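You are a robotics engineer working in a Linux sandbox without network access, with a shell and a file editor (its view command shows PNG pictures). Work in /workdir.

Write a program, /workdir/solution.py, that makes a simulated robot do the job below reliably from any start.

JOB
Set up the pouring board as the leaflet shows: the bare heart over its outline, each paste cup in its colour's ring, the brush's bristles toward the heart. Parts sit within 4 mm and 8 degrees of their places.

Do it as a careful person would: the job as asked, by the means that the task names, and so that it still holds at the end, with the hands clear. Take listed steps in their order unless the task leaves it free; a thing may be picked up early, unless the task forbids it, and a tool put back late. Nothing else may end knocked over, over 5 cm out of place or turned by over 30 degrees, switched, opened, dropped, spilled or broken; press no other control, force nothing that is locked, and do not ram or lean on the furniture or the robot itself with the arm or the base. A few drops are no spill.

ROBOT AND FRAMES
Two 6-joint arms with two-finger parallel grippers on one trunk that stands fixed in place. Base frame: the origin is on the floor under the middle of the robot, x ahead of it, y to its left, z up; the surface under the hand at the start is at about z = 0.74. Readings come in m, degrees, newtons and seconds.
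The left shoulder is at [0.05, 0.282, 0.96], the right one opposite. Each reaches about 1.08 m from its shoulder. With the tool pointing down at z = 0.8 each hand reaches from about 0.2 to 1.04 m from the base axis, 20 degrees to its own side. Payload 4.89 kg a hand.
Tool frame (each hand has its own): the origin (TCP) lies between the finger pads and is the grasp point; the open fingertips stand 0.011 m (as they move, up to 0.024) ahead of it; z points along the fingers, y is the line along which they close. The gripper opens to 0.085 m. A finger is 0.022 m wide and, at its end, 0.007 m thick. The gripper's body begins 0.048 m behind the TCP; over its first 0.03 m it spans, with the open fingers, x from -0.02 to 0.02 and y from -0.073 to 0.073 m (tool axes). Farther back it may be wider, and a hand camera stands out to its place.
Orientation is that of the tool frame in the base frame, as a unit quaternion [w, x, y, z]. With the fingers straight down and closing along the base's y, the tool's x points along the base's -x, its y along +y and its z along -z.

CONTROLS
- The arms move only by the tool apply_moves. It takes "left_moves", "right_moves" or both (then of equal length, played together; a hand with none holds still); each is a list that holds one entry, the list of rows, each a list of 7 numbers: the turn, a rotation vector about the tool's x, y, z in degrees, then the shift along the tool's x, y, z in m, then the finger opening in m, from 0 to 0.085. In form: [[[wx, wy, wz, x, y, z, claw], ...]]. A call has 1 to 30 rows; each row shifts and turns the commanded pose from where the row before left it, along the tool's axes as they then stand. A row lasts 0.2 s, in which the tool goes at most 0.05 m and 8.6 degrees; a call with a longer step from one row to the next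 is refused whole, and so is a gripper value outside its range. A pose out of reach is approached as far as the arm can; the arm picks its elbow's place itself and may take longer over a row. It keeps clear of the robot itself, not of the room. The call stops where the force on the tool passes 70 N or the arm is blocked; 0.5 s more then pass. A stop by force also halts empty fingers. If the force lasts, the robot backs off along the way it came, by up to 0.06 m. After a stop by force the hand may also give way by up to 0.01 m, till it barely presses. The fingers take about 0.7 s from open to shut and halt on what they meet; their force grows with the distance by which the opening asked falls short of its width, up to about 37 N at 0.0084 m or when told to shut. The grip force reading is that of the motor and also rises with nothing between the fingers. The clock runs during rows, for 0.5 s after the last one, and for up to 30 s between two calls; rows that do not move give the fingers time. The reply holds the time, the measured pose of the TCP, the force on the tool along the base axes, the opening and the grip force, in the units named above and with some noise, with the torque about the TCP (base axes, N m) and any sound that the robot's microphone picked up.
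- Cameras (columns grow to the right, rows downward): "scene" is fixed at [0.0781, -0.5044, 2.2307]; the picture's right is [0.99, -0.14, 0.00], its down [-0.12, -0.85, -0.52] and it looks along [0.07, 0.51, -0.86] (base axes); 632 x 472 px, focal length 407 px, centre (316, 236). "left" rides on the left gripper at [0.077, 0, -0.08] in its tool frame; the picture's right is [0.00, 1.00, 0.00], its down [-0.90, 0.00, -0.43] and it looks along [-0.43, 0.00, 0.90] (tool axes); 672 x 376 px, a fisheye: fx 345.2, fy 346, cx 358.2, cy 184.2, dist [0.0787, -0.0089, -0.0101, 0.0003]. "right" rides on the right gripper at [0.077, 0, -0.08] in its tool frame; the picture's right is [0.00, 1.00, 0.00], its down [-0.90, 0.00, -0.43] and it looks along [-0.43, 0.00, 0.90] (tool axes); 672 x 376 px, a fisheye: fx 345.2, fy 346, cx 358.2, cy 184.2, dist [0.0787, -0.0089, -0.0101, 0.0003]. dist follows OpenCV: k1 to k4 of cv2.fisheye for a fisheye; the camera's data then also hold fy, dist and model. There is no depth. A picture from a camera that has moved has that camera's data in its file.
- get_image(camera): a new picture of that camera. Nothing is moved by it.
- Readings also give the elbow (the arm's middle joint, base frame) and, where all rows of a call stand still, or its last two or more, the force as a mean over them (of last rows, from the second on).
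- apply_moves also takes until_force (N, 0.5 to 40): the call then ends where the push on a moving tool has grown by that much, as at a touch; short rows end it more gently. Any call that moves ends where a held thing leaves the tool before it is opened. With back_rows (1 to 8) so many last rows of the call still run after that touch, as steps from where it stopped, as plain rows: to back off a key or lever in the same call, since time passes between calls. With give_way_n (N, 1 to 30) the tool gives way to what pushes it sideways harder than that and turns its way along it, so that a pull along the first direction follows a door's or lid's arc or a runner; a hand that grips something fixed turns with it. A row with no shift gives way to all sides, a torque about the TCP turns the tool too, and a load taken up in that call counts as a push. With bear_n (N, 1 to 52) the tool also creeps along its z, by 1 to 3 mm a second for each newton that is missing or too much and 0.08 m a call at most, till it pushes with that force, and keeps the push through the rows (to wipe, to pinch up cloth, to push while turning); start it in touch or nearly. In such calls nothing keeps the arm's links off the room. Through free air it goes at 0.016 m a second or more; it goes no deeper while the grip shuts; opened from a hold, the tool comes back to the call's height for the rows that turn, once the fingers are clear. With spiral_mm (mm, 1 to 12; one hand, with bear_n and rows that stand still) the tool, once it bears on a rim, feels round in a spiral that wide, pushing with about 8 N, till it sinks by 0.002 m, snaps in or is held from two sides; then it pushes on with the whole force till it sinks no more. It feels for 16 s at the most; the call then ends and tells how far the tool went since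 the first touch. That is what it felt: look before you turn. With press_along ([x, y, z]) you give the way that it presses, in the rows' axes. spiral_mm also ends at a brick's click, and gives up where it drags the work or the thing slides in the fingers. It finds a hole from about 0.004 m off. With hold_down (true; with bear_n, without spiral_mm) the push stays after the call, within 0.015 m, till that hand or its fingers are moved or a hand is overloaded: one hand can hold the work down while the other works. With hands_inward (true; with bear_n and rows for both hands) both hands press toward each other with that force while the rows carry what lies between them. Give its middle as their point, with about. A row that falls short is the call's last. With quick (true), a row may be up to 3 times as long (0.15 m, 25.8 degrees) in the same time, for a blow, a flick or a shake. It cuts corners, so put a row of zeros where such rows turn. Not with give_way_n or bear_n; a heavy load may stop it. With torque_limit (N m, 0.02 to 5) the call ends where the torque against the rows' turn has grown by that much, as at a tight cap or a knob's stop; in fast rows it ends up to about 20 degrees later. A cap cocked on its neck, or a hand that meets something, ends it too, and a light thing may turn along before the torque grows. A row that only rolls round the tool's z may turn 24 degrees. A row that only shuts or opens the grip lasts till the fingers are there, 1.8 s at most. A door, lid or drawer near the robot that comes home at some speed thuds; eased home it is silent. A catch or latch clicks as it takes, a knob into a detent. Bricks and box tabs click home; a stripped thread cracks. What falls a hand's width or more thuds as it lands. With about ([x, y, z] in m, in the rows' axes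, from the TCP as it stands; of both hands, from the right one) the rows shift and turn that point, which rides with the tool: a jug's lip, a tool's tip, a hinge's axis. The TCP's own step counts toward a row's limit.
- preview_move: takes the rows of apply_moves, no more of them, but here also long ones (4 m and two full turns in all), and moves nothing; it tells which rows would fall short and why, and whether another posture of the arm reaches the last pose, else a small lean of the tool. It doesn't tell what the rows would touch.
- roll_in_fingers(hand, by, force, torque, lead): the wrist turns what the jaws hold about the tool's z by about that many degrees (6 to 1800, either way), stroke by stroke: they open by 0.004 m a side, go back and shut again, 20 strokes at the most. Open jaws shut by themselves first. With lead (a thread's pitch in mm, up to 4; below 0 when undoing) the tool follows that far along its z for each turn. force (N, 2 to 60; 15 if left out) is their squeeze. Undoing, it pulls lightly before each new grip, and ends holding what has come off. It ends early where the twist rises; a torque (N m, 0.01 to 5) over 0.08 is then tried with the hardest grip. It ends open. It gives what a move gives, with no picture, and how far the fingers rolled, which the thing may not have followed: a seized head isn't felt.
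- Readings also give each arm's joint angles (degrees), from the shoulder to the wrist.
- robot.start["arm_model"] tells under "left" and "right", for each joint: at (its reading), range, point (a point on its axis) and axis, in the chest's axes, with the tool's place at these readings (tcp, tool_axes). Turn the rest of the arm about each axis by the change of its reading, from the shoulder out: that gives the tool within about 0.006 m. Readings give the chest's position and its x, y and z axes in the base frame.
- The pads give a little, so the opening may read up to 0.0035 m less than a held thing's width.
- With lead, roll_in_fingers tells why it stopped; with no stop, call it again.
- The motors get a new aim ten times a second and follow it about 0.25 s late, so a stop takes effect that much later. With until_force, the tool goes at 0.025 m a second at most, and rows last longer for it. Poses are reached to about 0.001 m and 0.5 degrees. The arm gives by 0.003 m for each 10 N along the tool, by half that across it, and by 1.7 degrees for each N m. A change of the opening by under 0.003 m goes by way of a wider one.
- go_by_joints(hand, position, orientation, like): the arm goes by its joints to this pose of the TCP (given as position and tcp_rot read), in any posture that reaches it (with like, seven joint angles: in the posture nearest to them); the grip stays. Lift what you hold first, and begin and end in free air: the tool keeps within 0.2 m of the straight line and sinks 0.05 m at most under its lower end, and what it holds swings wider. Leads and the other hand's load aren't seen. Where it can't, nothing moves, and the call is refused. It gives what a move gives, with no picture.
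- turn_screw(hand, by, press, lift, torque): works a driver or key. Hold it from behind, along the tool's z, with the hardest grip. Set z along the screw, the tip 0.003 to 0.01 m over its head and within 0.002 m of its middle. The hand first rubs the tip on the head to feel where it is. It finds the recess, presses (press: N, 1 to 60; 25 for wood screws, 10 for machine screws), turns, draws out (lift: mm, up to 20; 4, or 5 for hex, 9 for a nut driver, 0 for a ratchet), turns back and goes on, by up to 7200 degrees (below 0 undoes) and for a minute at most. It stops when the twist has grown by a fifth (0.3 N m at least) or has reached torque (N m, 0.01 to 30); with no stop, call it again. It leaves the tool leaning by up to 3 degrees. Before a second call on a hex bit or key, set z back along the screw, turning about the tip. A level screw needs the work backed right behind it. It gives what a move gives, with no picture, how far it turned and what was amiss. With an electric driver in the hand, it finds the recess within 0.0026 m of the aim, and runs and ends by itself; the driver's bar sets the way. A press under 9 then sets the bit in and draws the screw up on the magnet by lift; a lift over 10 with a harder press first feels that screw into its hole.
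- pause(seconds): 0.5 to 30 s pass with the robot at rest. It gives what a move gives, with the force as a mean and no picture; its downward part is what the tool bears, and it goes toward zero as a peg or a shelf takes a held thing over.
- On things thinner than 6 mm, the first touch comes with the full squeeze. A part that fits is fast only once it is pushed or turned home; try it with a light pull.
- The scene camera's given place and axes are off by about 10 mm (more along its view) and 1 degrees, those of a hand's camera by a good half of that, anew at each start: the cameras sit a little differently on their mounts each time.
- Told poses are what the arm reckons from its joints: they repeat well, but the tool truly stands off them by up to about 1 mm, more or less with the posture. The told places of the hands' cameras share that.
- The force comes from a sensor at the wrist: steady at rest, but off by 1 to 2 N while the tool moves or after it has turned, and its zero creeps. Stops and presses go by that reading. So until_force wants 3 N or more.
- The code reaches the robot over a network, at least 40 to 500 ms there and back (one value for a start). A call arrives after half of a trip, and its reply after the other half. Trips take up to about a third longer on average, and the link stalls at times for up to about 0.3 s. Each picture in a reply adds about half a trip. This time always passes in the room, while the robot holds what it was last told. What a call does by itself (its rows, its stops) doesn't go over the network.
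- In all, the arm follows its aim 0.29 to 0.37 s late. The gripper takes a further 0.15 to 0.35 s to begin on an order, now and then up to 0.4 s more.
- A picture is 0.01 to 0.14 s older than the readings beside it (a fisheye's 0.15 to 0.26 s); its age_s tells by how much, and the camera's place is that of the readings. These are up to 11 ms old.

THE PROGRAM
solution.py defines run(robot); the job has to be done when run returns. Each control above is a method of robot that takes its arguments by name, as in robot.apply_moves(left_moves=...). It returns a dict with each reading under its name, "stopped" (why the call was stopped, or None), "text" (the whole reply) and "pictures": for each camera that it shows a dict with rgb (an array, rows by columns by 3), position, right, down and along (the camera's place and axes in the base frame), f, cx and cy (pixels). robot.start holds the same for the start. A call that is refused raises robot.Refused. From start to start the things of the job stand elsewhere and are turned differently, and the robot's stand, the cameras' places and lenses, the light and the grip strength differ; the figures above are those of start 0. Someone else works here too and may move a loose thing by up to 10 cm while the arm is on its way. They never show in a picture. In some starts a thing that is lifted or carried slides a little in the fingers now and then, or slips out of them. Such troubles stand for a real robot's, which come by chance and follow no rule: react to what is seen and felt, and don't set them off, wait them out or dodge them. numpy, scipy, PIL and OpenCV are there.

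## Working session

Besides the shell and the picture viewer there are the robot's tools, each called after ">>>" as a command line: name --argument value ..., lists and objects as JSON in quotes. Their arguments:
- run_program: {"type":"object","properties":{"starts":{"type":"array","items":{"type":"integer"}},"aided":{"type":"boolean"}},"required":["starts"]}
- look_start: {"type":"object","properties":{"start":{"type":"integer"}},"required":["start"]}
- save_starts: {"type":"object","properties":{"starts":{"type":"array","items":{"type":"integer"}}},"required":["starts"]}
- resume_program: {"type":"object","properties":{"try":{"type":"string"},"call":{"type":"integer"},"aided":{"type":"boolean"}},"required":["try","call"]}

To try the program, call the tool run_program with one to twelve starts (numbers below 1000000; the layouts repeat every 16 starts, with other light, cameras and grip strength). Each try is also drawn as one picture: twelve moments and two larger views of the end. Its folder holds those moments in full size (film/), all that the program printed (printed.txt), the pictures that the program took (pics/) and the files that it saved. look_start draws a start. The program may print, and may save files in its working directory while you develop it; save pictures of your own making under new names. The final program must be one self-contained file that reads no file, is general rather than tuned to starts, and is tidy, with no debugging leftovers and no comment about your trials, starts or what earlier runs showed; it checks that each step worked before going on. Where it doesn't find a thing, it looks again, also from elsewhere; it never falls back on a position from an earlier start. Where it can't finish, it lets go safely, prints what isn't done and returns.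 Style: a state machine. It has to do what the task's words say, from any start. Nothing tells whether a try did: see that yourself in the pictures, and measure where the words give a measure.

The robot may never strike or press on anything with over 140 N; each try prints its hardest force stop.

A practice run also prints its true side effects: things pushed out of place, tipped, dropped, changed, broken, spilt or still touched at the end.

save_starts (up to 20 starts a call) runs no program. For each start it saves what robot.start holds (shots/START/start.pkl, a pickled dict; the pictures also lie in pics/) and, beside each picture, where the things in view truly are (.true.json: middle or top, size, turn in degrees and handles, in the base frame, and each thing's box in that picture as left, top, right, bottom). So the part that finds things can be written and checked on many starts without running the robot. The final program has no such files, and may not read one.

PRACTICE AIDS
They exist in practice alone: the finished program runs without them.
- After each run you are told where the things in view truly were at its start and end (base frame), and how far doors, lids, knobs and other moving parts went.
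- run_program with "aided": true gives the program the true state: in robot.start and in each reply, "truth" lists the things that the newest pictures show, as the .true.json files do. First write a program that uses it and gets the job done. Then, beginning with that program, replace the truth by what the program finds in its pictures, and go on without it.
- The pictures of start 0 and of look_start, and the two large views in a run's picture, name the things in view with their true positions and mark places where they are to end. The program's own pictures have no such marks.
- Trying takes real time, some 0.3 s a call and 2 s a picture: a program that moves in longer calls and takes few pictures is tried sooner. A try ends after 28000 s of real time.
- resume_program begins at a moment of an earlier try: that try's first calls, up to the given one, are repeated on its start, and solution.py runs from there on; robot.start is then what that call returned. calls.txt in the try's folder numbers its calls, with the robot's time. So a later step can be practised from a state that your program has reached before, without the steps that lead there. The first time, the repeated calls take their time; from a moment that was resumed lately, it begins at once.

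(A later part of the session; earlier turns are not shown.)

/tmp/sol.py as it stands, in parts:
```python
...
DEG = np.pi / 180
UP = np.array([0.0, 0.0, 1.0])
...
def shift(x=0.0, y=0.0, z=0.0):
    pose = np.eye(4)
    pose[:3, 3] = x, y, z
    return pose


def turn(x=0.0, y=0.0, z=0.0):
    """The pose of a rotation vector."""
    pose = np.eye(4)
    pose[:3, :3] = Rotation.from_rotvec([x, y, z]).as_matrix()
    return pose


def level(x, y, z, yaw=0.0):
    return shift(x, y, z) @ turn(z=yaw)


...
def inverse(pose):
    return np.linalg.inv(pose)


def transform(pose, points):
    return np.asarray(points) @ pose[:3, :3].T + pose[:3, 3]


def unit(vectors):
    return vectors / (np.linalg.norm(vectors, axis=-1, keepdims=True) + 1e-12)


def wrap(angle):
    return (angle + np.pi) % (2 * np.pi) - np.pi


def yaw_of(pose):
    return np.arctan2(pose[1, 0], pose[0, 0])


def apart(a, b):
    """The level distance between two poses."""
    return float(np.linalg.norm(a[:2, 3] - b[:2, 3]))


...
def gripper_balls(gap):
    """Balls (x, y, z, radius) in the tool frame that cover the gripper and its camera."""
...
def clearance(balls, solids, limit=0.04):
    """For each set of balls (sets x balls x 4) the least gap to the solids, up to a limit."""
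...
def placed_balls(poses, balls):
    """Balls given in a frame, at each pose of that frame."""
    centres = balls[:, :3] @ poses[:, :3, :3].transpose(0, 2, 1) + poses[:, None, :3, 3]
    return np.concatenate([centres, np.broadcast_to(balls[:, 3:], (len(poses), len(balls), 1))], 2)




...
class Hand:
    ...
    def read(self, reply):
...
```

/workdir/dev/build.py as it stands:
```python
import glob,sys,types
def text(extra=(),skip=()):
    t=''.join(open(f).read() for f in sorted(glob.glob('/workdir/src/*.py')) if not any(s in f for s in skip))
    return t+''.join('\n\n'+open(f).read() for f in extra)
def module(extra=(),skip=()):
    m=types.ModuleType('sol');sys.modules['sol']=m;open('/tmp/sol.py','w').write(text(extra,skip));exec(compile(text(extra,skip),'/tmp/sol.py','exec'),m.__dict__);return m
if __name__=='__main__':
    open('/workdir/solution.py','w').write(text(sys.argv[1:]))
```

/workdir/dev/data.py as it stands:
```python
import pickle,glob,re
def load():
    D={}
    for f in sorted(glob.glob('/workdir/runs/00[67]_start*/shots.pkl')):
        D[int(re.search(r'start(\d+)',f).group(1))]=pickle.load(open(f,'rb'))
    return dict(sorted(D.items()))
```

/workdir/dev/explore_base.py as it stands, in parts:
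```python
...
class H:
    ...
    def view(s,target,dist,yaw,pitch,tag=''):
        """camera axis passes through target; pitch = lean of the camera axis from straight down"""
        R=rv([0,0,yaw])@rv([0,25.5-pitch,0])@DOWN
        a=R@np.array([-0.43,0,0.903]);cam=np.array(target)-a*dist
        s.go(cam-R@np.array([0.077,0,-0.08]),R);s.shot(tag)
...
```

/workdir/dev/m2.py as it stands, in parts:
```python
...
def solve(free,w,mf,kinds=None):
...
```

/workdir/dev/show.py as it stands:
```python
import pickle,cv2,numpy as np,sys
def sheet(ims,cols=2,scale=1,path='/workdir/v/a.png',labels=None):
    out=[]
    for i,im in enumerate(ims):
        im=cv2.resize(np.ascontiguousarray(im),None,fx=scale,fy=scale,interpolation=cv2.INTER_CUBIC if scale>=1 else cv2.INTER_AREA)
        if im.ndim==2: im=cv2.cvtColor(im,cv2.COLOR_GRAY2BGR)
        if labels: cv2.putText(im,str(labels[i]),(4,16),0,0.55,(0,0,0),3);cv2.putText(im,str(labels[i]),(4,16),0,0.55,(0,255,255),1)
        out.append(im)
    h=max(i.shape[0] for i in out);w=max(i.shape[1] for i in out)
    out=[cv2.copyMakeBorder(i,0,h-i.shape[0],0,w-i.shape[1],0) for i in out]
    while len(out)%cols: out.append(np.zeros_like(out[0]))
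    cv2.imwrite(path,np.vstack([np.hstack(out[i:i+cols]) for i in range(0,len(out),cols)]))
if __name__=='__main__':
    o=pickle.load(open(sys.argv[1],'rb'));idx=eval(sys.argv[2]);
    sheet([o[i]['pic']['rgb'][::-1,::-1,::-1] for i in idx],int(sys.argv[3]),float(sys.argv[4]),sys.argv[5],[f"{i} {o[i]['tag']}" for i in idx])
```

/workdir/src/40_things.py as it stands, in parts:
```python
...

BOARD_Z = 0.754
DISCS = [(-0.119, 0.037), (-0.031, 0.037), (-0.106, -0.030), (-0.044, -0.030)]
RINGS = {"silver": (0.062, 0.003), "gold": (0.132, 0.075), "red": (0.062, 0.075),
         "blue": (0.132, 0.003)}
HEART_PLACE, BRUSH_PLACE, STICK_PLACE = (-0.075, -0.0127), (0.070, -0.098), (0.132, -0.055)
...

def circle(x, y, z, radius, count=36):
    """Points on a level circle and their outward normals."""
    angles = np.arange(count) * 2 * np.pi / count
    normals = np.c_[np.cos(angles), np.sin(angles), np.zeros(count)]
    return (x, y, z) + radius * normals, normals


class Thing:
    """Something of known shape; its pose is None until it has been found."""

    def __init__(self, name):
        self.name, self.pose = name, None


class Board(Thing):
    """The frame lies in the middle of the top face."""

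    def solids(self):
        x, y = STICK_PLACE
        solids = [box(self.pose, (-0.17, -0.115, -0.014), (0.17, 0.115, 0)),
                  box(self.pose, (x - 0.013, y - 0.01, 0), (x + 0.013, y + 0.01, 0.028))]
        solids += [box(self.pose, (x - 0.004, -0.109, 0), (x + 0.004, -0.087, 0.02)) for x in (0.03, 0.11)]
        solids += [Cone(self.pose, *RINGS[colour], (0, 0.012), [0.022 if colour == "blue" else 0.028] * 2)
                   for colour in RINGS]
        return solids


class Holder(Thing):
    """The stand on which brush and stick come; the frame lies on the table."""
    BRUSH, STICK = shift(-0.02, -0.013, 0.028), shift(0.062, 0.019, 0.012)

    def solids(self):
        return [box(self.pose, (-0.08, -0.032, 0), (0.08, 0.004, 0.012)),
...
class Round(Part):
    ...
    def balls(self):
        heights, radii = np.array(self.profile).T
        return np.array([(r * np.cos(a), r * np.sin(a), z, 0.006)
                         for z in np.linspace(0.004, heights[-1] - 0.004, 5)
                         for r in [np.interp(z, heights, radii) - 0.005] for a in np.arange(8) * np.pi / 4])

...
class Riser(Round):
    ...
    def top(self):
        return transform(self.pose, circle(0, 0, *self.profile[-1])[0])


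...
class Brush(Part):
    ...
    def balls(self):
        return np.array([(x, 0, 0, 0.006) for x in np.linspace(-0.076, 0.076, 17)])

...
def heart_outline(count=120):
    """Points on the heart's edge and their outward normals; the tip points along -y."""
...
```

>>> resume_program --try "009_start22" --call 86 --aided true

```text
start 22: the program crashed; ended at 374 s after 79 calls; force stops 0; side effects: none; picture: runs/010_start22/film.png
truly, at the start (base frame, m): pouring board middle [0.73, 0.109, 0.761], turned -91.0 degrees; small riser cup middle [0.53, 0.097, 0.76], turned -122.0 degrees; small riser cup middle [0.738, -0.213, 0.76], turned 13.0 degrees; small riser cup middle [0.823, -0.155, 0.76], turned -127.0 degrees; small riser cup middle [0.697, -0.123, 0.76], turned -141.0 degrees; bare plywood heart middle [0.752, 0.404, 0.775], turned -88.0 degrees; red paste cup middle [0.459, -0.071, 0.768], turned 131.0 degrees; gold paste cup middle [0.764, -0.302, 0.768], turned -125.0 degrees; silver paste cup middle [0.575, -0.156, 0.768], turned 83.0 degrees; alcohol dropper middle [0.919, -0.148, 0.789], turned -140.0 degrees; dabbing brush middle [0.531, 0.426, 0.768], turned -101.0 degrees; upright stir stick middle [0.547, 0.337, 0.809], turned -101.0 degrees; brush holder middle [0.54, 0.404, 0.76], turned -101.0 degrees; purple heart paperweight middle [0.623, -0.455, 0.748], turned -80.0 degrees; pendant box middle [0.745, -0.455, 0.748], turned -97.0 degrees; board rest middle [0.757, 0.405, 0.756], turned -96.0 degrees
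truly, at the end (base frame, m): pouring board middle [0.73, 0.109, 0.761], turned -91.0 degrees; small riser cup middle [0.769, 0.228, 0.774], turned -106.0 degrees; small riser cup middle [0.767, 0.142, 0.774], turned 30.0 degrees; small riser cup middle [0.702, 0.215, 0.774], turned -106.0 degrees; small riser cup middle [0.7, 0.154, 0.774], turned -121.0 degrees; bare plywood heart middle [0.718, 0.186, 0.797], turned -91.0 degrees; red paste cup middle [0.459, -0.071, 0.768], turned 131.0 degrees; gold paste cup middle [0.764, -0.302, 0.768], turned -125.0 degrees; silver paste cup middle [0.575, -0.156, 0.768], turned 83.0 degrees; alcohol dropper middle [0.919, -0.148, 0.789], turned -140.0 degrees; dabbing brush middle [0.531, 0.426, 0.768], turned -101.0 degrees; upright stir stick middle [0.547, 0.337, 0.809], turned -101.0 degrees; board rest middle [0.757, 0.405, 0.756], turned -96.0 degrees; brush holder middle [0.54, 0.404, 0.76], turned -101.0 degrees; pouring leaflet middle [0.979, 0.211, 0.873], turned -87.0 degrees; puzzle piece middle [0.671, 0.623, 0.752], turned 10.0 degrees
truly, parts that move: pink mailer left front ear turns from 90 (shut) to 0 (open) degrees: -0 at the start, -0 to -0 on the way, -0 at the end; pink mailer left inner wall turns from 90 (shut) to 0 (open) degrees: -0 at the start, -0 to -0 on the way, -0 at the end; pink mailer left wall top turns from 90 (shut) to 0 (open) degrees: -0 at the start, -0 to -0 on the way, -0 at the end
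Traceback (most recent call last):
  File "solution.py", line 662, in run
    travel(raised(out,0.08),gripper_balls(h.opening),sol+heart.solids());h.go(out,pace=.5);h.go(a[0][0],pace=.3)
    ~~~~~~^^^^^^^^^^^^^^^^^^^^^^^^^^^^^^^^^^^^^^^^^^^^^^^^^^^^^^^^^^^^^^
  File "solution.py", line 640, in travel
    for P,lw in route(h,h.pose,T,1,balls,sol):
                ~~~~~^^^^^^^^^^^^^^^^^^^^^^^^
TypeError: 'NoneType' object is not iterable
```

```bash
cd /workdir && cat $(ls -d runs/* | tail -1)/log.txt
```

```text
take -120 22 30 jam 0.0201 0.0179 [ 0.6 -0.1  5.5] 0.007 0.0067 31.0 (array([ 1.8,  6.2, -0.4]), np.float64(1.9), 23)
  leave 22 30 inhand (array([-0. , -0.2, -0.5]), np.float64(-0.3), 22) jam 0.0201 0.016 [ 1.1 -0.7  4.7] squeezed (array([-0.8, -0.6,  0.5]), np.float64(0.0), 1) FINAL (array([-0.8, -0.6, -0.5]), np.float64(-1.0), 0) [np.float64(0.7), np.float64(0.8), np.float64(0.5), np.float64(0.9)]
take -120 22 36 jam 0.0221 0.0205 [-1.  -0.5  4.1] 0.007 0.0067 30.6 (array([ 4.2,  7.6, -0.5]), np.float64(0.7), 23)
  leave 22 36 inhand (array([-0.7, -0. , -0.2]), np.float64(-0.2), 22) jam 0.0221 0.0163 [ 1.3 -0.5  5.2] squeezed (array([-1.8, -0.6,  0.5]), np.float64(0.0), 0) FINAL (array([-1.8, -0.6, -0.5]), np.float64(0.0), 0) [np.float64(0.7), np.float64(1.7), np.float64(0.5), np.float64(0.9)]
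take -120 22 30 jam 0.0201 0.0179 [-0.8  1.   3.9] 0.007 0.0067 30.7 (array([ 3.5,  5.6, -0.5]), np.float64(0.2), 23)
  leave 22 30 inhand (array([ 0.4, -0.2, -0. ]), np.float64(-0.2), 22) jam 0.0201 0.0157 [ 1.4 -0.6  7.1] squeezed (array([-0. , -1. ,  0.5]), np.float64(0.0), 1) FINAL (array([-0. , -1. , -0.5]), np.float64(0.0), 0) [np.float64(0.7), np.float64(1.6), np.float64(0.5), np.float64(0.9)]
take -146 22 42 jam 0.0239 0.0208 [0.2 0.3 4.2] 0.007 0.0067 30.8 (array([8.4, 1.7, 0.3]), np.float64(-2.6), 22)
  leave 22 30 inhand (array([-0. ,  0.6, -0.2]), np.float64(0.1), 22) jam 0.0201 0.0131 [-0.7 -0.6  5.9] squeezed (array([-1.8, -0.6, -0.5]), np.float64(0.0), 0) FINAL (array([-1.8, -0.6, -0.5]), np.float64(0.0), 0) [np.float64(0.7), np.float64(2.7), np.float64(0.5), np.float64(0.9)]
```

```bash
cd /workdir/dev && python -c "
from data import *
from show import sheet
import numpy as np
D=load();A=[(float((o['pic']['rgb'].min(2)>=252).mean()),float(np.median(o['pic']['rgb'])),s,i) for s,d in D.items() for i,o in enumerate(d['views'])]
A.sort(reverse=True);print([(round(a,2),s,i) for a,m,s,i in A[:25]]);B=sorted(A,key=lambda a:a[1]);print([(m,s,i) for a,m,s,i in B[:10]])
sel=[a for a in A if D[a[2]]['views'][a[3]]['tag'] in('survey','small riser cup')][:7]+B[:2]
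sheet([D[s]['views'][i]['pic']['rgb'][::-1,::-1,::-1] for _,_,s,i in sel],3,0.9,'/workdir/v/a.png',[(s,i) for _,_,s,i in sel])
"
```

```text
[(0.51, 15, 7), (0.3, 15, 3), (0.28, 15, 2), (0.24, 15, 9), (0.23, 11, 2), (0.19, 15, 11), (0.17, 15, 8), (0.15, 11, 7), (0.13, 15, 4), (0.12, 1, 9), (0.09, 15, 10), (0.08, 12, 21), (0.08, 15, 5), (0.06, 15, 12), (0.05, 15, 6), (0.04, 12, 0), (0.04, 12, 14), (0.04, 11, 15), (0.03, 11, 11), (0.02, 1, 7), (0.01, 14, 7), (0.01, 4, 16), (0.01, 7, 7), (0.0, 11, 18), (0.0, 11, 17)]
[(109.0, 5, 22), (111.0, 10, 19), (113.0, 8, 4), (114.0, 8, 3), (114.0, 7, 0), (116.0, 14, 20), (117.0, 14, 15), (117.0, 8, 8), (118.0, 14, 22), (118.0, 14, 19)]
```

View /workdir/v/a.png

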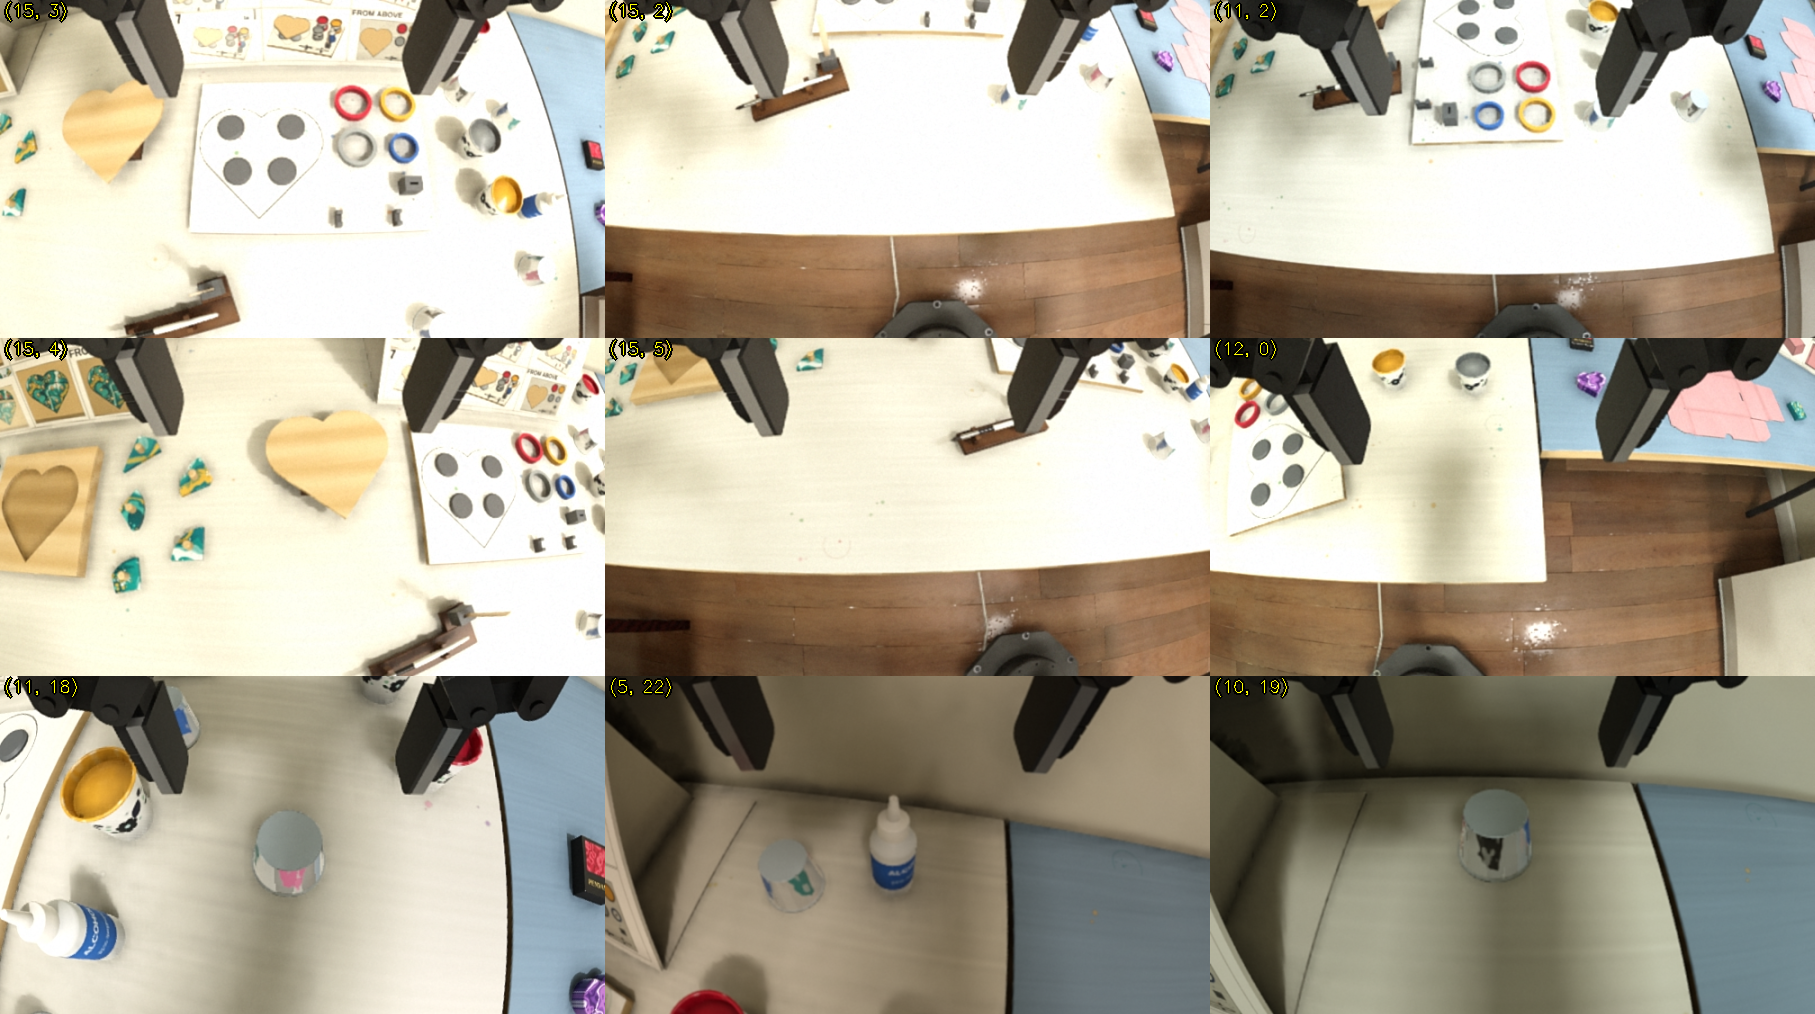

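```bash
cd /workdir && cat > src/30_view.py <<'E'


# ---------------------------------------------------------------------------------------------
# Pictures
# ---------------------------------------------------------------------------------------------

def nudge(values):
    """The pose of a shift followed by a rotation vector."""
    return shift(*values[:3]) @ turn(*values[3:])


def colour_channels(rgb):
    """Lightness, red less blue and red less green, balanced so that the table is (1, 0, 0)."""
    image = cv2.GaussianBlur(rgb.astype(np.float32), (0, 0), 0.7)
    pixels = image[::4, ::4].reshape(-1, 3)
    high, low = pixels.max(1), pixels.min(1)
    plain = pixels[(low > 0.66 * high) & (low > np.percentile(low, 40))]
    image /= np.median(plain, axis=0) if len(plain) > 100 else np.percentile(high, 70)
    light = image.mean(2)
    tints = [cv2.GaussianBlur(image[..., 0] - image[..., k], (0, 0), 0.6) / (light + 0.15) for k in (2, 1)]
    return np.dstack([light, *tints])


class View:
    """A picture of a hand's fisheye camera, with the hand as it stood."""

    def __init__(self, picture, hand):
        self.mount, self.tool = hand.mount, hand.pose
        self.told = shift(*picture["position"])
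        axes = np.array([picture["right"], picture["down"], picture["along"]]).T
        self.told[:3, :3] = Rotation.from_matrix(axes).as_matrix()
        self.focal = np.array([picture["f"], picture["fy"]])
        self.centre = np.array([picture["cx"], picture["cy"]])
        self.lens = np.append(picture["dist"][::-1], 1.0)
        self.channels = colour_channels(picture["rgb"])
        self.free = self.beside_balls(placed_balls(hand.pose[None], gripper_balls(hand.gap))[0])

    @property
    def pose(self):
        return self.told @ nudge(self.mount)

    @property
    def eye(self):
        return self.pose[:3, 3]

    def project(self, points):
        pose = self.pose
        local = (points - pose[:3, 3]) @ pose[:3, :3]
        radius = np.hypot(local[..., 0], local[..., 1]) + 1e-12
        angle = np.minimum(np.arctan2(radius, local[..., 2]), 1.2)
        scale = angle * np.polyval(self.lens, angle ** 2) / radius
        return local[..., :2] * scale[..., None] * self.focal + self.centre

    def beside_balls(self, balls):
        """Ones where the picture is not covered by the balls."""
        free = np.ones(self.channels.shape[:2], np.float32)
        ranges = np.linalg.norm(balls[:, :3] - self.eye, axis=1)
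        ahead = (balls[:, :3] - self.eye) @ self.pose[:3, 2] > np.maximum(balls[:, 3], 0.3 * ranges)
        for ball, distance in zip(balls[ahead], ranges[ahead]):
            radius = 1.1 * self.focal[0] * np.arcsin(ball[3] / distance) + 3
            cv2.circle(free, self.project(ball[:3]).round().astype(int).tolist(), int(radius), 0, -1)
        return free

    @staticmethod
    def sample(image, pixels):
        """The image at an array of pixels with two leading axes; zero outside."""
        return cv2.remap(image, pixels.astype(np.float32), None, cv2.INTER_LINEAR)

    def shows(self, pixels):
        return self.sample(self.free, pixels) > 0.99

    def unhidden(self, points, solids):
        """Which points have none of the solids between them and the camera."""
        eye = self.eye
        parts = 1 - np.geomspace(0.02, 0.9, 40)
        probes = eye + parts[None, :, None] * (points - eye)[:, None]
        return clearance(np.pad(probes, ((0, 0), (0, 0), (0, 1))), solids, 0.001) > 0
E
cd dev && cat > pv.py <<'E'
import build,time,sys,pickle
from data import load
from show import sheet
globals().update(build.module().__dict__)
np.set_printoptions(precision=3,suppress=True,linewidth=170)
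class FH:
    def __init__(s,side): s.side=side;s.mount=np.zeros(6)
def mkviews(views,mounts=None):
    hands={n:FH(n) for n in('left','right')};out=[]
    if mounts:
        for n in hands: hands[n].mount[:]=mounts[n]
    for o in views:
        h=hands[o['side']]
        if 'read' in o:
            r=o['read'];q=r[h.side+'_tcp_rot'];h.pose=shift(*r[h.side+'_position']);h.pose[:3,:3]=Rotation.from_quat([*q[1:],q[0]]).as_matrix();h.gap=r[h.side+'_finger_gap']
        else: h.pose,h.gap=o['pose'],o['gap']
        v=View(o['pic'],h);v.rgb=o['pic']['rgb'];v.tag=o['tag'];v.side=h.side;v.truth=o.get('truth');out.append(v)
    return hands,out
E
cat > st1.py <<'E'
from pv import *
D=load();S={}
for s,d in D.items():
    _,V=mkviews(d['views'])
    for t in d['things']:
        n=t['name'];T=level(*t['centre'][:2],0.74,t['yaw']*DEG)
        P={'small riser cup':[('riser',circle(0,0,.04,.006,8)[0]),('table',circle(0,0,0,.05,8)[0])],'red paste cup':[('red',circle(0,0,.055,.012,8)[0])],'gold paste cup':[('gold',circle(0,0,.055,.012,8)[0])],'silver paste cup':[('silver',circle(0,0,.055,.012,8)[0])],
           'bare plywood heart':[('heart',circle(0,0,.039,.03,8)[0])],'pouring board':[('disc',np.c_[DISCS,[0.017]*4]),('board',np.array([[.03,-.05,.014],[0.06,-0.05,.014],[0.02,0.09,0.014]]))],'brush holder':[('holder',np.array([[.05,-.018,.012]]))]}.get(n,[])
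        for v in V:
            if n=='alcohol dropper':
                e=unit((v.eye-T[:3,3])*[1,1,0]);P=[('label',(inverse(T)[:3,:3]@e*0.0165+[0,0,0.03])[None])] if unit(v.eye-T[:3,3])[2]<0.9 else []
            for k,p in P:
                u=v.project(transform(T,p))[None]
                if v.shows(u).all() and np.linalg.norm(v.eye-T[:3,3])<0.5: S.setdefault(k,[]).append(np.median(v.sample(v.channels,u)[0],axis=0))
for k,a in S.items(): print(f'{k:7s}',len(a),*[np.percentile(np.array(a)[:,c],[3,15,50,85,97]).round(2) for c in range(3)])
o=pickle.load(open('../runs/009_start25/shots.pkl','rb'));_,V=mkviews(o)
sheet([(V[i].rgb*(0.5+0.5*V[i].free[...,None])+(1-V[i].free[...,None])*[0,60,0]).astype(np.uint8)[::-1,::-1,::-1] for i in(6,7,22,28,40,48)],3,0.8)
E
python st1.py
```

```text
disc    134 [0.33 0.38 0.44 0.49 0.53] [-0.08 -0.06 -0.04 -0.03  0.04] [-0.03 -0.03 -0.02 -0.02  0.01]
board   133 [0.8  0.97 1.05 1.11 1.21] [-0.05 -0.04 -0.02 -0.    0.03] [-0.02 -0.01 -0.   -0.    0.01]
riser   330 [0.59 0.7  0.92 1.05 1.14] [-0.17 -0.15 -0.12 -0.04  0.02] [-0.13 -0.08 -0.07 -0.05 -0.02]
table   259 [0.7  0.81 0.97 1.1  1.19] [-0.03 -0.01  0.01  0.08  0.15] [-0.07 -0.02  0.    0.01  0.02]
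heart   44 [0.53 0.64 0.81 0.85 0.87] [0.3  0.3  0.34 0.38 0.41] [0.11 0.12 0.13 0.14 0.15]
red     73 [0.18 0.24 0.31 0.41 0.56] [0.54 0.92 1.   1.09 1.16] [0.6  0.97 1.11 1.2  1.29]
gold    71 [0.32 0.38 0.52 0.63 0.73] [0.56 0.86 0.94 1.   1.07] [0.16 0.29 0.34 0.38 0.45]
silver  83 [0.25 0.36 0.51 0.66 0.72] [-0.09 -0.07 -0.03  0.05  0.09] [-0.08 -0.05 -0.03 -0.02 -0.  ]
label   71 [0.19 0.24 0.35 0.44 0.68] [-0.97 -0.93 -0.82 -0.53  0.06] [-0.38 -0.35 -0.31 -0.18 -0.01]
holder  85 [0.21 0.25 0.3  0.42 0.74] [0.04 0.27 0.47 0.53 0.55] [0.02 0.14 0.29 0.32 0.33]
```

View /workdir/v/a.png

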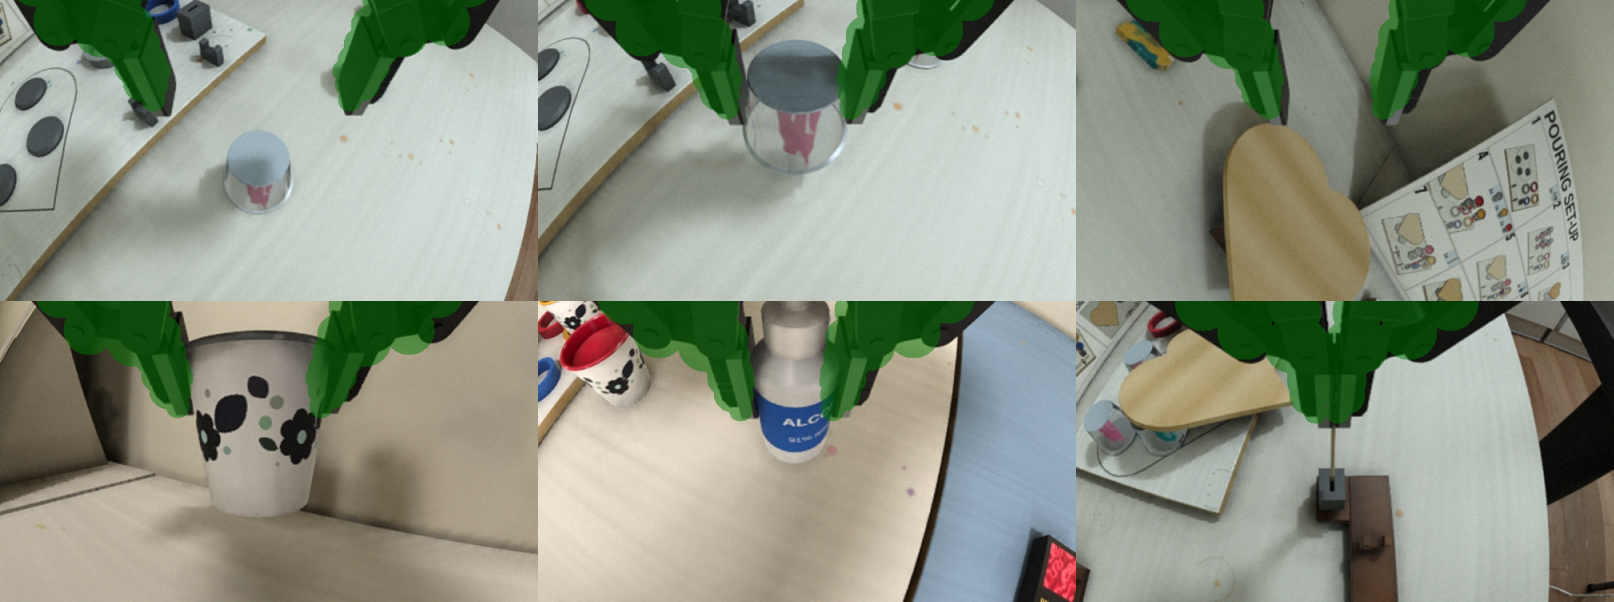

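```bash
cd /workdir && cat > src/35_edges.py <<'E'


# ---------------------------------------------------------------------------------------------
# Edges: a thing is found where the edges that it should show are in the picture
#
# An edge point is a row of place (3), outward direction (3) and contrast (5).  A contrast weighs
# the step in the three colour channels from outside to inside, then a step of any kind, so that a
# clear edge gives about 1; its last number is the point's weight.
# ---------------------------------------------------------------------------------------------

DARK = (-4.0, 0, 0, 0, 1)
RED = (0, 0, 2.5, 0, 1)
GOLD = (0, 3.0, 0, 0, 1)
WOOD = (0, 7.0, 0, 0, 1)
BLUE = (0, -3.0, 0, 0, 1)
PALE_BLUE = (0, -10.0, -7.0, 0, 1)
PLAIN = (0, 0, 0, 6.0, 1)
FAINT = (0, 0, 0, 10.0, 0.3)


def circle(x, y, radius, count=36):
    """An outline: points in the plane z = 0, in order, and their outward normals."""
    angles = np.arange(count) * 2 * np.pi / count
    normals = np.c_[np.cos(angles), np.sin(angles), np.zeros(count)]
    return (x, y, 0) + radius * normals, normals


def rectangle(low, high, step=0.005):
    corners = np.array([(*low, 0), (high[0], low[1], 0), (*high, 0), (low[0], high[1], 0)], float)
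    sides = [np.linspace(a, b, int(np.linalg.norm(b - a) / step) + 3)
             for a, b in zip(corners, np.roll(corners, -1, 0))]
    normals = [np.tile(np.cross(unit(side[-1] - side[0]), UP), (len(side), 1)) for side in sides]
    return np.vstack(sides), np.vstack(normals)


def edge_points(points, tangents, outward, eye, contrast):
    across = unit(np.cross(tangents, points - eye))
    across *= np.where((across * outward).sum(1, keepdims=True) < 0, -1, 1)
    return np.hstack([points, across, np.tile(contrast, (len(points), 1))])


def silhouette(outline, heights, eye, contrast, flare=0.0, band=False):
    """The edges of an outline drawn upward, wider by flare on top; a band has no end faces."""
    foot, normals = outline[0] + heights[0] * UP, outline[1]
    rise = heights[1] - heights[0]
    top = foot + flare * normals + rise * UP
    facing = ((eye - foot) * (normals - flare / max(rise, 1e-6) * UP)).sum(1)
    front, tangents = facing > 0, np.cross(UP, normals)
    edges = []
    for points, sign in ((foot, -1), (top, 1)):
        shown = front != (not band and sign * (eye[2] - points[0, 2]) > 0)
        edges.append(edge_points(points, tangents, normals + sign * UP, eye, contrast)[shown])
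    count = int(rise / 0.006)
    for k in np.flatnonzero(front != np.roll(front, 1)) if count else ():
        outward = normals[k] + normals[k - 1]
        k = k if abs(facing[k]) < abs(facing[k - 1]) else k - 1
        points = foot[k] + (np.arange(count)[:, None] + 0.5) / count * (top[k] - foot[k])
        edges.append(edge_points(points, top[k] - foot[k], outward, eye, contrast))
    return np.vstack(edges)


def moved_edges(pose, edges):
    return np.hstack([transform(pose, edges[:, :3]), edges[:, 3:6] @ pose[:3, :3].T, edges[:, 6:]])


def edges_in(view, thing, pose):
    return moved_edges(pose, thing.edges(transform(inverse(pose), view.eye)))


def response(steps, edges):
    """How well colour steps (edge x any x channel) match the edges' contrasts."""
    return ((steps * edges[:, None, 6:9]).sum(-1)
            + edges[:, None, 9] * np.linalg.norm(steps * (1, 0.7, 0.7), axis=-1))


def sweep(view, thing, guess, frame, spans, grain=3.5):
    """The (score, pose) that matches best on a grid of shifts and turns in the frame's axes."""
    step = grain * np.linalg.norm(guess[:3, 3] - view.eye) / view.focal[0]
    steps = [step] * 3 + [min(step / thing.size, 12 * DEG)] * 3
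    axes = [np.arange(-int(span / size), int(span / size) + 1) * size for span, size in zip(spans, steps)]
    shifts = np.array(list(product(*axes[:3]))) @ frame[:3, :3].T
    best = (-np.inf, guess)
    for angles in product(*axes[3:]):
        pose = frame @ turn(*angles) @ inverse(frame) @ guess
        edges = edges_in(view, thing, pose)
        edges = edges[::1 + len(edges) // 130]
        inside, outside = (view.project((edges[:, :3] + side * edges[:, 3:6])[:, None] + shifts)
                           for side in (-0.8 * step, 0.8 * step))
        match = response(view.sample(view.channels, inside) - view.sample(view.channels, outside), edges)
        match = np.where(view.shows(inside) & view.shows(outside), np.tanh(match), 0.15)
        scores = edges[:, 10] @ match / edges[:, 10].sum()
        k = scores.argmax()
        if scores[k] > best[0]:
            best = (scores[k], shift(*shifts[k]) @ pose)
    return best


@dataclass
class Marks:
    """Edge points of a thing, in its frame, and where a view shows them."""
    view: View
    points: np.ndarray
    pixels: np.ndarray
    normals: np.ndarray
    weights: np.ndarray
    expected: float
    whole: float

    def errors(self, pose):
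        return ((self.view.project(transform(pose, self.points)) - self.pixels) * self.normals).sum(1)


def measure(view, thing, pose, window, solids=()):
    """Look across each edge of the thing for its step in colour, up to window pixels away."""
    edges = edges_in(view, thing, pose)
    pixels = view.project(edges[:, :3])
    normals = unit(view.project(edges[:, :3] + 1e-4 * edges[:, 3:6]) - pixels)
    offsets = np.arange(-window - 2, window + 2.1, 0.5)
    line = pixels[:, None] + offsets[:, None] * normals[:, None]
    visible = view.shows(line).all(1) & view.unhidden(edges[:, :3], solids)
    along = normals[:, None, ::-1] * (1, -1)
    profile = sum(view.sample(view.channels, line + k * along) for k in (-1, 0, 1)) / 3
    match = response((profile[:, :-6] + profile[:, 1:-5] - profile[:, 5:-1] - profile[:, 6:]) / 2, edges)
    offsets = offsets[3:-3]
    peaks = (match[:, 1:-1] >= match[:, :-2]) & (match[:, 1:-1] > match[:, 2:])
    worth = np.tanh(match[:, 1:-1] / 1.5) * (1 - 0.4 * (offsets[1:-1] / window) ** 2) * peaks
    rows, best = np.arange(len(edges)), worth.argmax(1) + 1
    before, peak, after = (match[rows, best + k] for k in (-1, 0, 1))
    offset = offsets[best] + 0.25 * (after - before) / np.maximum(2 * peak - before - after, 1e-6)
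    found = visible & peaks[rows, best - 1] & (peak > 0.25)
    return Marks(view, transform(inverse(pose), edges[found, :3]), (pixels + offset[:, None] * normals)[found],
                 normals[found], (edges[:, 10] * np.minimum(peak / 0.6, 1))[found],
                 edges[visible, 10].sum(), edges[:, 10].sum())


def adjust(errors, weights, spreads, softness):
    """The values, held near zero by their spreads, at which most pixel errors vanish."""
    spreads = np.asarray(spreads, float)
    values, free = np.zeros(len(spreads)), np.flatnonzero(spreads)
    for _ in range(5):
        now = errors(values)
        slopes = np.array([errors(values + 1e-5 * (np.arange(len(values)) == k)) - now for k in free]) / 1e-5
        pull = slopes * weights / (1 + (now / softness) ** 2)
        hold = spreads[free] ** -2.0
        values[free] -= np.linalg.solve(pull @ slopes.T + np.diag(hold), pull @ now + hold * values[free])
    return values


@dataclass
class Sight:
    """A fitted pose, the share of the visible edges that agree, and the share that is visible."""
    pose: np.ndarray
    support: float
    seen: float

    @property
    def sure(self):
        return self.support > 0.55 and self.seen > 0.3


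def fit(views, thing, guess, frame, spreads, solids=(), windows=(5, 3)):
    """Move the thing from the guess, along and about the frame's axes, till its edges match."""
    def placed(values):
        return frame @ nudge(values) @ inverse(frame) @ guess

    pose = guess
    for window in windows:
        marks = [measure(view, thing, pose, window, solids) for view in views]
        weights = np.concatenate([mark.weights for mark in marks])
        pose = placed(adjust(lambda values: np.concatenate([mark.errors(placed(values)) for mark in marks]),
                             weights, spreads, window / 3))
    errors = np.concatenate([mark.errors(pose) for mark in marks])
    expected = sum(mark.expected for mark in marks)
    return Sight(pose, weights @ np.exp(-(errors / 1.8) ** 4) / max(expected, 1e-6),
                 expected / sum(mark.whole for mark in marks))


def track(view, thing, guess, reach=0.012, swing=6 * DEG, solids=()):
    """Find a thing that lies on its support near the guess."""
    spans = np.array([reach, reach, 0, 0, 0, swing if thing.turns(guess) else 0])
    pose = sweep(view, thing, guess, shift(*guess[:3, 3]), spans)[1]
    return fit([view], thing, pose, shift(*pose[:3, 3]), np.minimum(spans, [0.01] * 3 + [0.1] * 3), solids)


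def blobs(view, contrast, height, radius, count):
    """The places at a height where the picture most shows a spot of that contrast and radius."""
    step = min(radius / 4, 0.005)
    xs, ys = (np.arange(middle - 0.5, middle + 0.5, step) for middle in view.eye[:2])
    places = np.stack(np.broadcast_arrays(xs[:, None], ys, height), -1)
    pixels = view.project(places)
    shown = view.shows(pixels).astype(np.float32)
    image = np.clip(view.sample(view.channels, pixels) @ np.float32(contrast[:3]) - contrast[0], -1, 2)
    inner, outer = (cv2.GaussianBlur(image * shown, (0, 0), sigma)
                    / (cv2.GaussianBlur(shown, (0, 0), sigma) + 0.02)
                    for sigma in (0.6 * radius / step, 1.3 * radius / step))
    spots = (inner - outer) * shown
    peaks = (spots >= cv2.dilate(spots, np.ones((5, 5)))) & (spots > 0.08)
    return places[peaks][np.argsort(-spots[peaks])[:count]]


def discover(view, thing, resting, skip=lambda place: False):
    """Sights of a thing anywhere in the view; resting is its pose but for place and heading."""
    point, radius, contrast, count = thing.mark
    point = transform(resting, point)
    rough = []
    for place in blobs(view, contrast, point[2], radius, count):
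        if not skip(place):
            guess = shift(*place - point) @ resting
            spans = (0.45 * radius, 0.45 * radius, 0, 0, 0, thing.turns(resting))
            rough.append(sweep(view, thing, guess, shift(*place), spans, grain=thing.grain))
    sights = [track(view, thing, pose, 0.005, 4 * DEG) for score, pose in rough if score > 0.25]
    return [sight for sight in sights if sight.sure]


def calibrate(views, board, mounts):
    """Fit the board's pose and the cameras' mounts together; return the support of each view."""
    poses = [track(view, board, board.pose, 0.02, 4 * DEG).pose for view in views]
    start, zero = board.pose, [mount.copy() for mount in mounts]

    def apply(values):
        board.pose = start @ level(values[0], values[1], 0, values[2])
        for mount, was, change in zip(mounts, zero, values[3:].reshape(-1, 6)):
            mount[:] = was + change
        return np.concatenate([mark.errors(board.pose) for mark in marks])

    for window in (6, 3, 2):
        marks = [measure(view, board, pose, window) for view, pose in zip(views, poses)]
        weights = np.concatenate([mark.weights for mark in marks])
        spreads = [0.02, 0.02, 0.1] + ([0.005] * 3 + [0.01] * 3) * len(mounts)
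        apply(adjust(apply, weights, spreads, window / 3))
        poses = [board.pose] * len(views)
    return [mark.weights @ (abs(mark.errors(board.pose)) < 1.5) / max(mark.expected, 1e-6) for mark in marks]
E
python - <<'E'
p='src/40_things.py';t=open(p).read()
i=t.index('def circle(');j=t.index('class Thing:');t=t[:i]+t[j:]
t=t.replace('''    """Something of known shape; its pose is None until it has been found."""

    def __init__(self, name):
        self.name, self.pose = name, None
''','''    """Something of known shape; its pose is None until it has been found.

    mark is a spot to look for first: its place, radius and contrast, and how many such to try.
    """
    grain = 3.5

    def __init__(self, name):
        self.name, self.pose = name, None

    def turns(self, pose):
        """How far it may be turned about the vertical, either way, before it looks the same."""
        return np.pi
''')
t=t.replace('''    """The frame lies in the middle of the top face."""
''','''    """The frame lies in the middle of the top face."""
    size, grain = 0.17, 6
    mark = ((*RINGS["gold"], 0.01), 0.028, GOLD, 4)

    def edges(self, eye):
        line, normals = heart_outline(100)
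        line, tangents = line + (*HEART_PLACE, 0), np.cross(UP, normals)
        edges = [edge_points(line + 0.0012 * outward, tangents, outward, eye, (*DARK[:4], 0.5))[k::2]
                 for k, outward in enumerate((normals, -normals))]
        edges += [silhouette(circle(x, y, GEO['dr'], 20), (0, GEO['dz']), eye, DARK, GEO['df']) for x, y in DISCS]
        edges += [silhouette(circle(*RINGS[colour], GEO['ub'] if colour == "blue" else GEO['ro'], 28), (0, GEO['rz']),
                             eye, contrast)
                  for colour, contrast in (("silver", DARK), ("gold", GOLD), ("red", RED), ("blue", BLUE))]
        x, y = STICK_PLACE
        edges.append(silhouette(rectangle((x - GEO['kw'], y - GEO['kh']), (x + GEO['kw'], y + GEO['kh'])), (0, GEO['kz']), eye, DARK))
        return np.vstack(edges)
''')
t=t.replace("BOARD_Z = 0.754\n","BOARD_Z = 0.754\nGEO=dict(dr=0.021,dz=0.003,df=-0.0006,ub=0.022,ro=0.028,rz=0.012,kw=0.013,kh=0.01,kz=0.028)\n")
t=t.replace("transform(self.pose, circle(0, 0, *self.profile[-1])[0])","transform(self.pose, circle(0, 0, 0.0195)[0] + 0.04 * UP)")
open(p,'w').write(t)
E
cd dev && cat >> pv.py <<'E'
def overlay(v,items,scale=1,crop=None):
    im=cv2.resize(np.ascontiguousarray(v.rgb[:,:,::-1]),None,fx=scale,fy=scale,interpolation=cv2.INTER_CUBIC)
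    for th,pose in items:
        e=edges_in(v,th,pose);u=(v.project(e[:,:3])+.5)*scale-.5
        for p,w in zip(u,e[:,10]): cv2.circle(im,(int(p[0]*16),int(p[1]*16)),14,(0,255,0) if w>0.4 else (255,0,255),-1,cv2.LINE_AA,4)
    if crop:
        c=np.clip(u.mean(0),crop//2,np.array(im.shape[1::-1])-crop//2).astype(int);im=im[c[1]-crop//2:c[1]+crop//2,c[0]-crop//2:c[0]+crop//2]
    return im[::-1,::-1]
E
cat > c1.py <<'E'
from pv import *
D=load();CAL={}
for s,d in D.items():
    hands,V=mkviews(d['views']);t=[t for t in d['things'] if t['name']=='pouring board'][0];T=level(*t['centre'][:2],BOARD_Z,t['yaw']*DEG)
    b=Board('b');t0=time.time();S=[x for v in V[:6] for x in discover(v,b,shift(z=BOARD_Z))];t1=time.time()
    o=[f"{apart(x.pose,T)*1000:.0f}/{x.support:.2f}/{x.seen:.2f}" for x in S]
    if not S: print(s,'NONE');continue
    b.pose=max(S,key=lambda x:x.support*x.seen).pose
    sup=calibrate([v for v in V if v.tag=='board'],b,[h.mount for h in hands.values()])
    print(s,o,f'{t1-t0:.1f}s {time.time()-t1:.1f}s',((b.pose-T)[:2,3]*1000).round(1),round(wrap(yaw_of(b.pose)-yaw_of(T))/DEG,2),np.round(sup,2))
    CAL[s]=({n:h.mount for n,h in hands.items()},b.pose)
pickle.dump(CAL,open('cal.pkl','wb'))
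E
python c1.py
```

```text
0 NONE
1 NONE
3 NONE
4 NONE
5 ['5/0.73/0.93', '12/0.61/0.65'] 7.7s 0.7s [1.1 0.2] 0.01 [0.83 0.88 0.83 0.9  0.7  0.8  0.74]
6 NONE
7 ['16/0.60/1.00'] 7.6s 0.7s [ 1.5 -1.1] -0.35 [0.88 0.84 0.9  0.84 0.91 0.89 0.89 0.84]
8 ['13/0.61/0.94', '14/0.60/0.40'] 7.5s 0.7s [0.5 0.2] 0.2 [0.86 0.83 0.86 0.84 0.9  0.94 0.9  0.84]
9 ['6/0.86/1.00'] 7.1s 0.7s [-0.  -0.9] -0.57 [0.83 0.85 0.82 0.88 0.87 0.89 0.86 0.88]
10 NONE
11 ['5/0.72/0.78', '5/0.68/0.58', '5/0.68/0.58'] 7.2s 0.7s [0.6 0.7] 0.21 [0.84 0.8  0.85 0.86 0.85 0.82 0.92 0.86]
12 ['14/0.79/0.59', '5/0.89/0.96', '9/0.91/0.79', '10/0.92/0.52'] 7.4s 0.6s [-0.  -0.1] 0.59 [0.94 0.88 0.91 0.91 0.9  0.82 0.85 0.83]
14 ['6/0.85/0.59'] 6.9s 0.7s [0.4 0.3] 0.39 [0.88 0.84 0.82 0.84 0.83 0.75 0.83 0.69]
15 ['13/0.61/0.95', '22/0.60/1.00'] 7.2s 0.4s [1.1 0.4] 0.64 [0.88 0.87 0.81 0.9  0.89]
```

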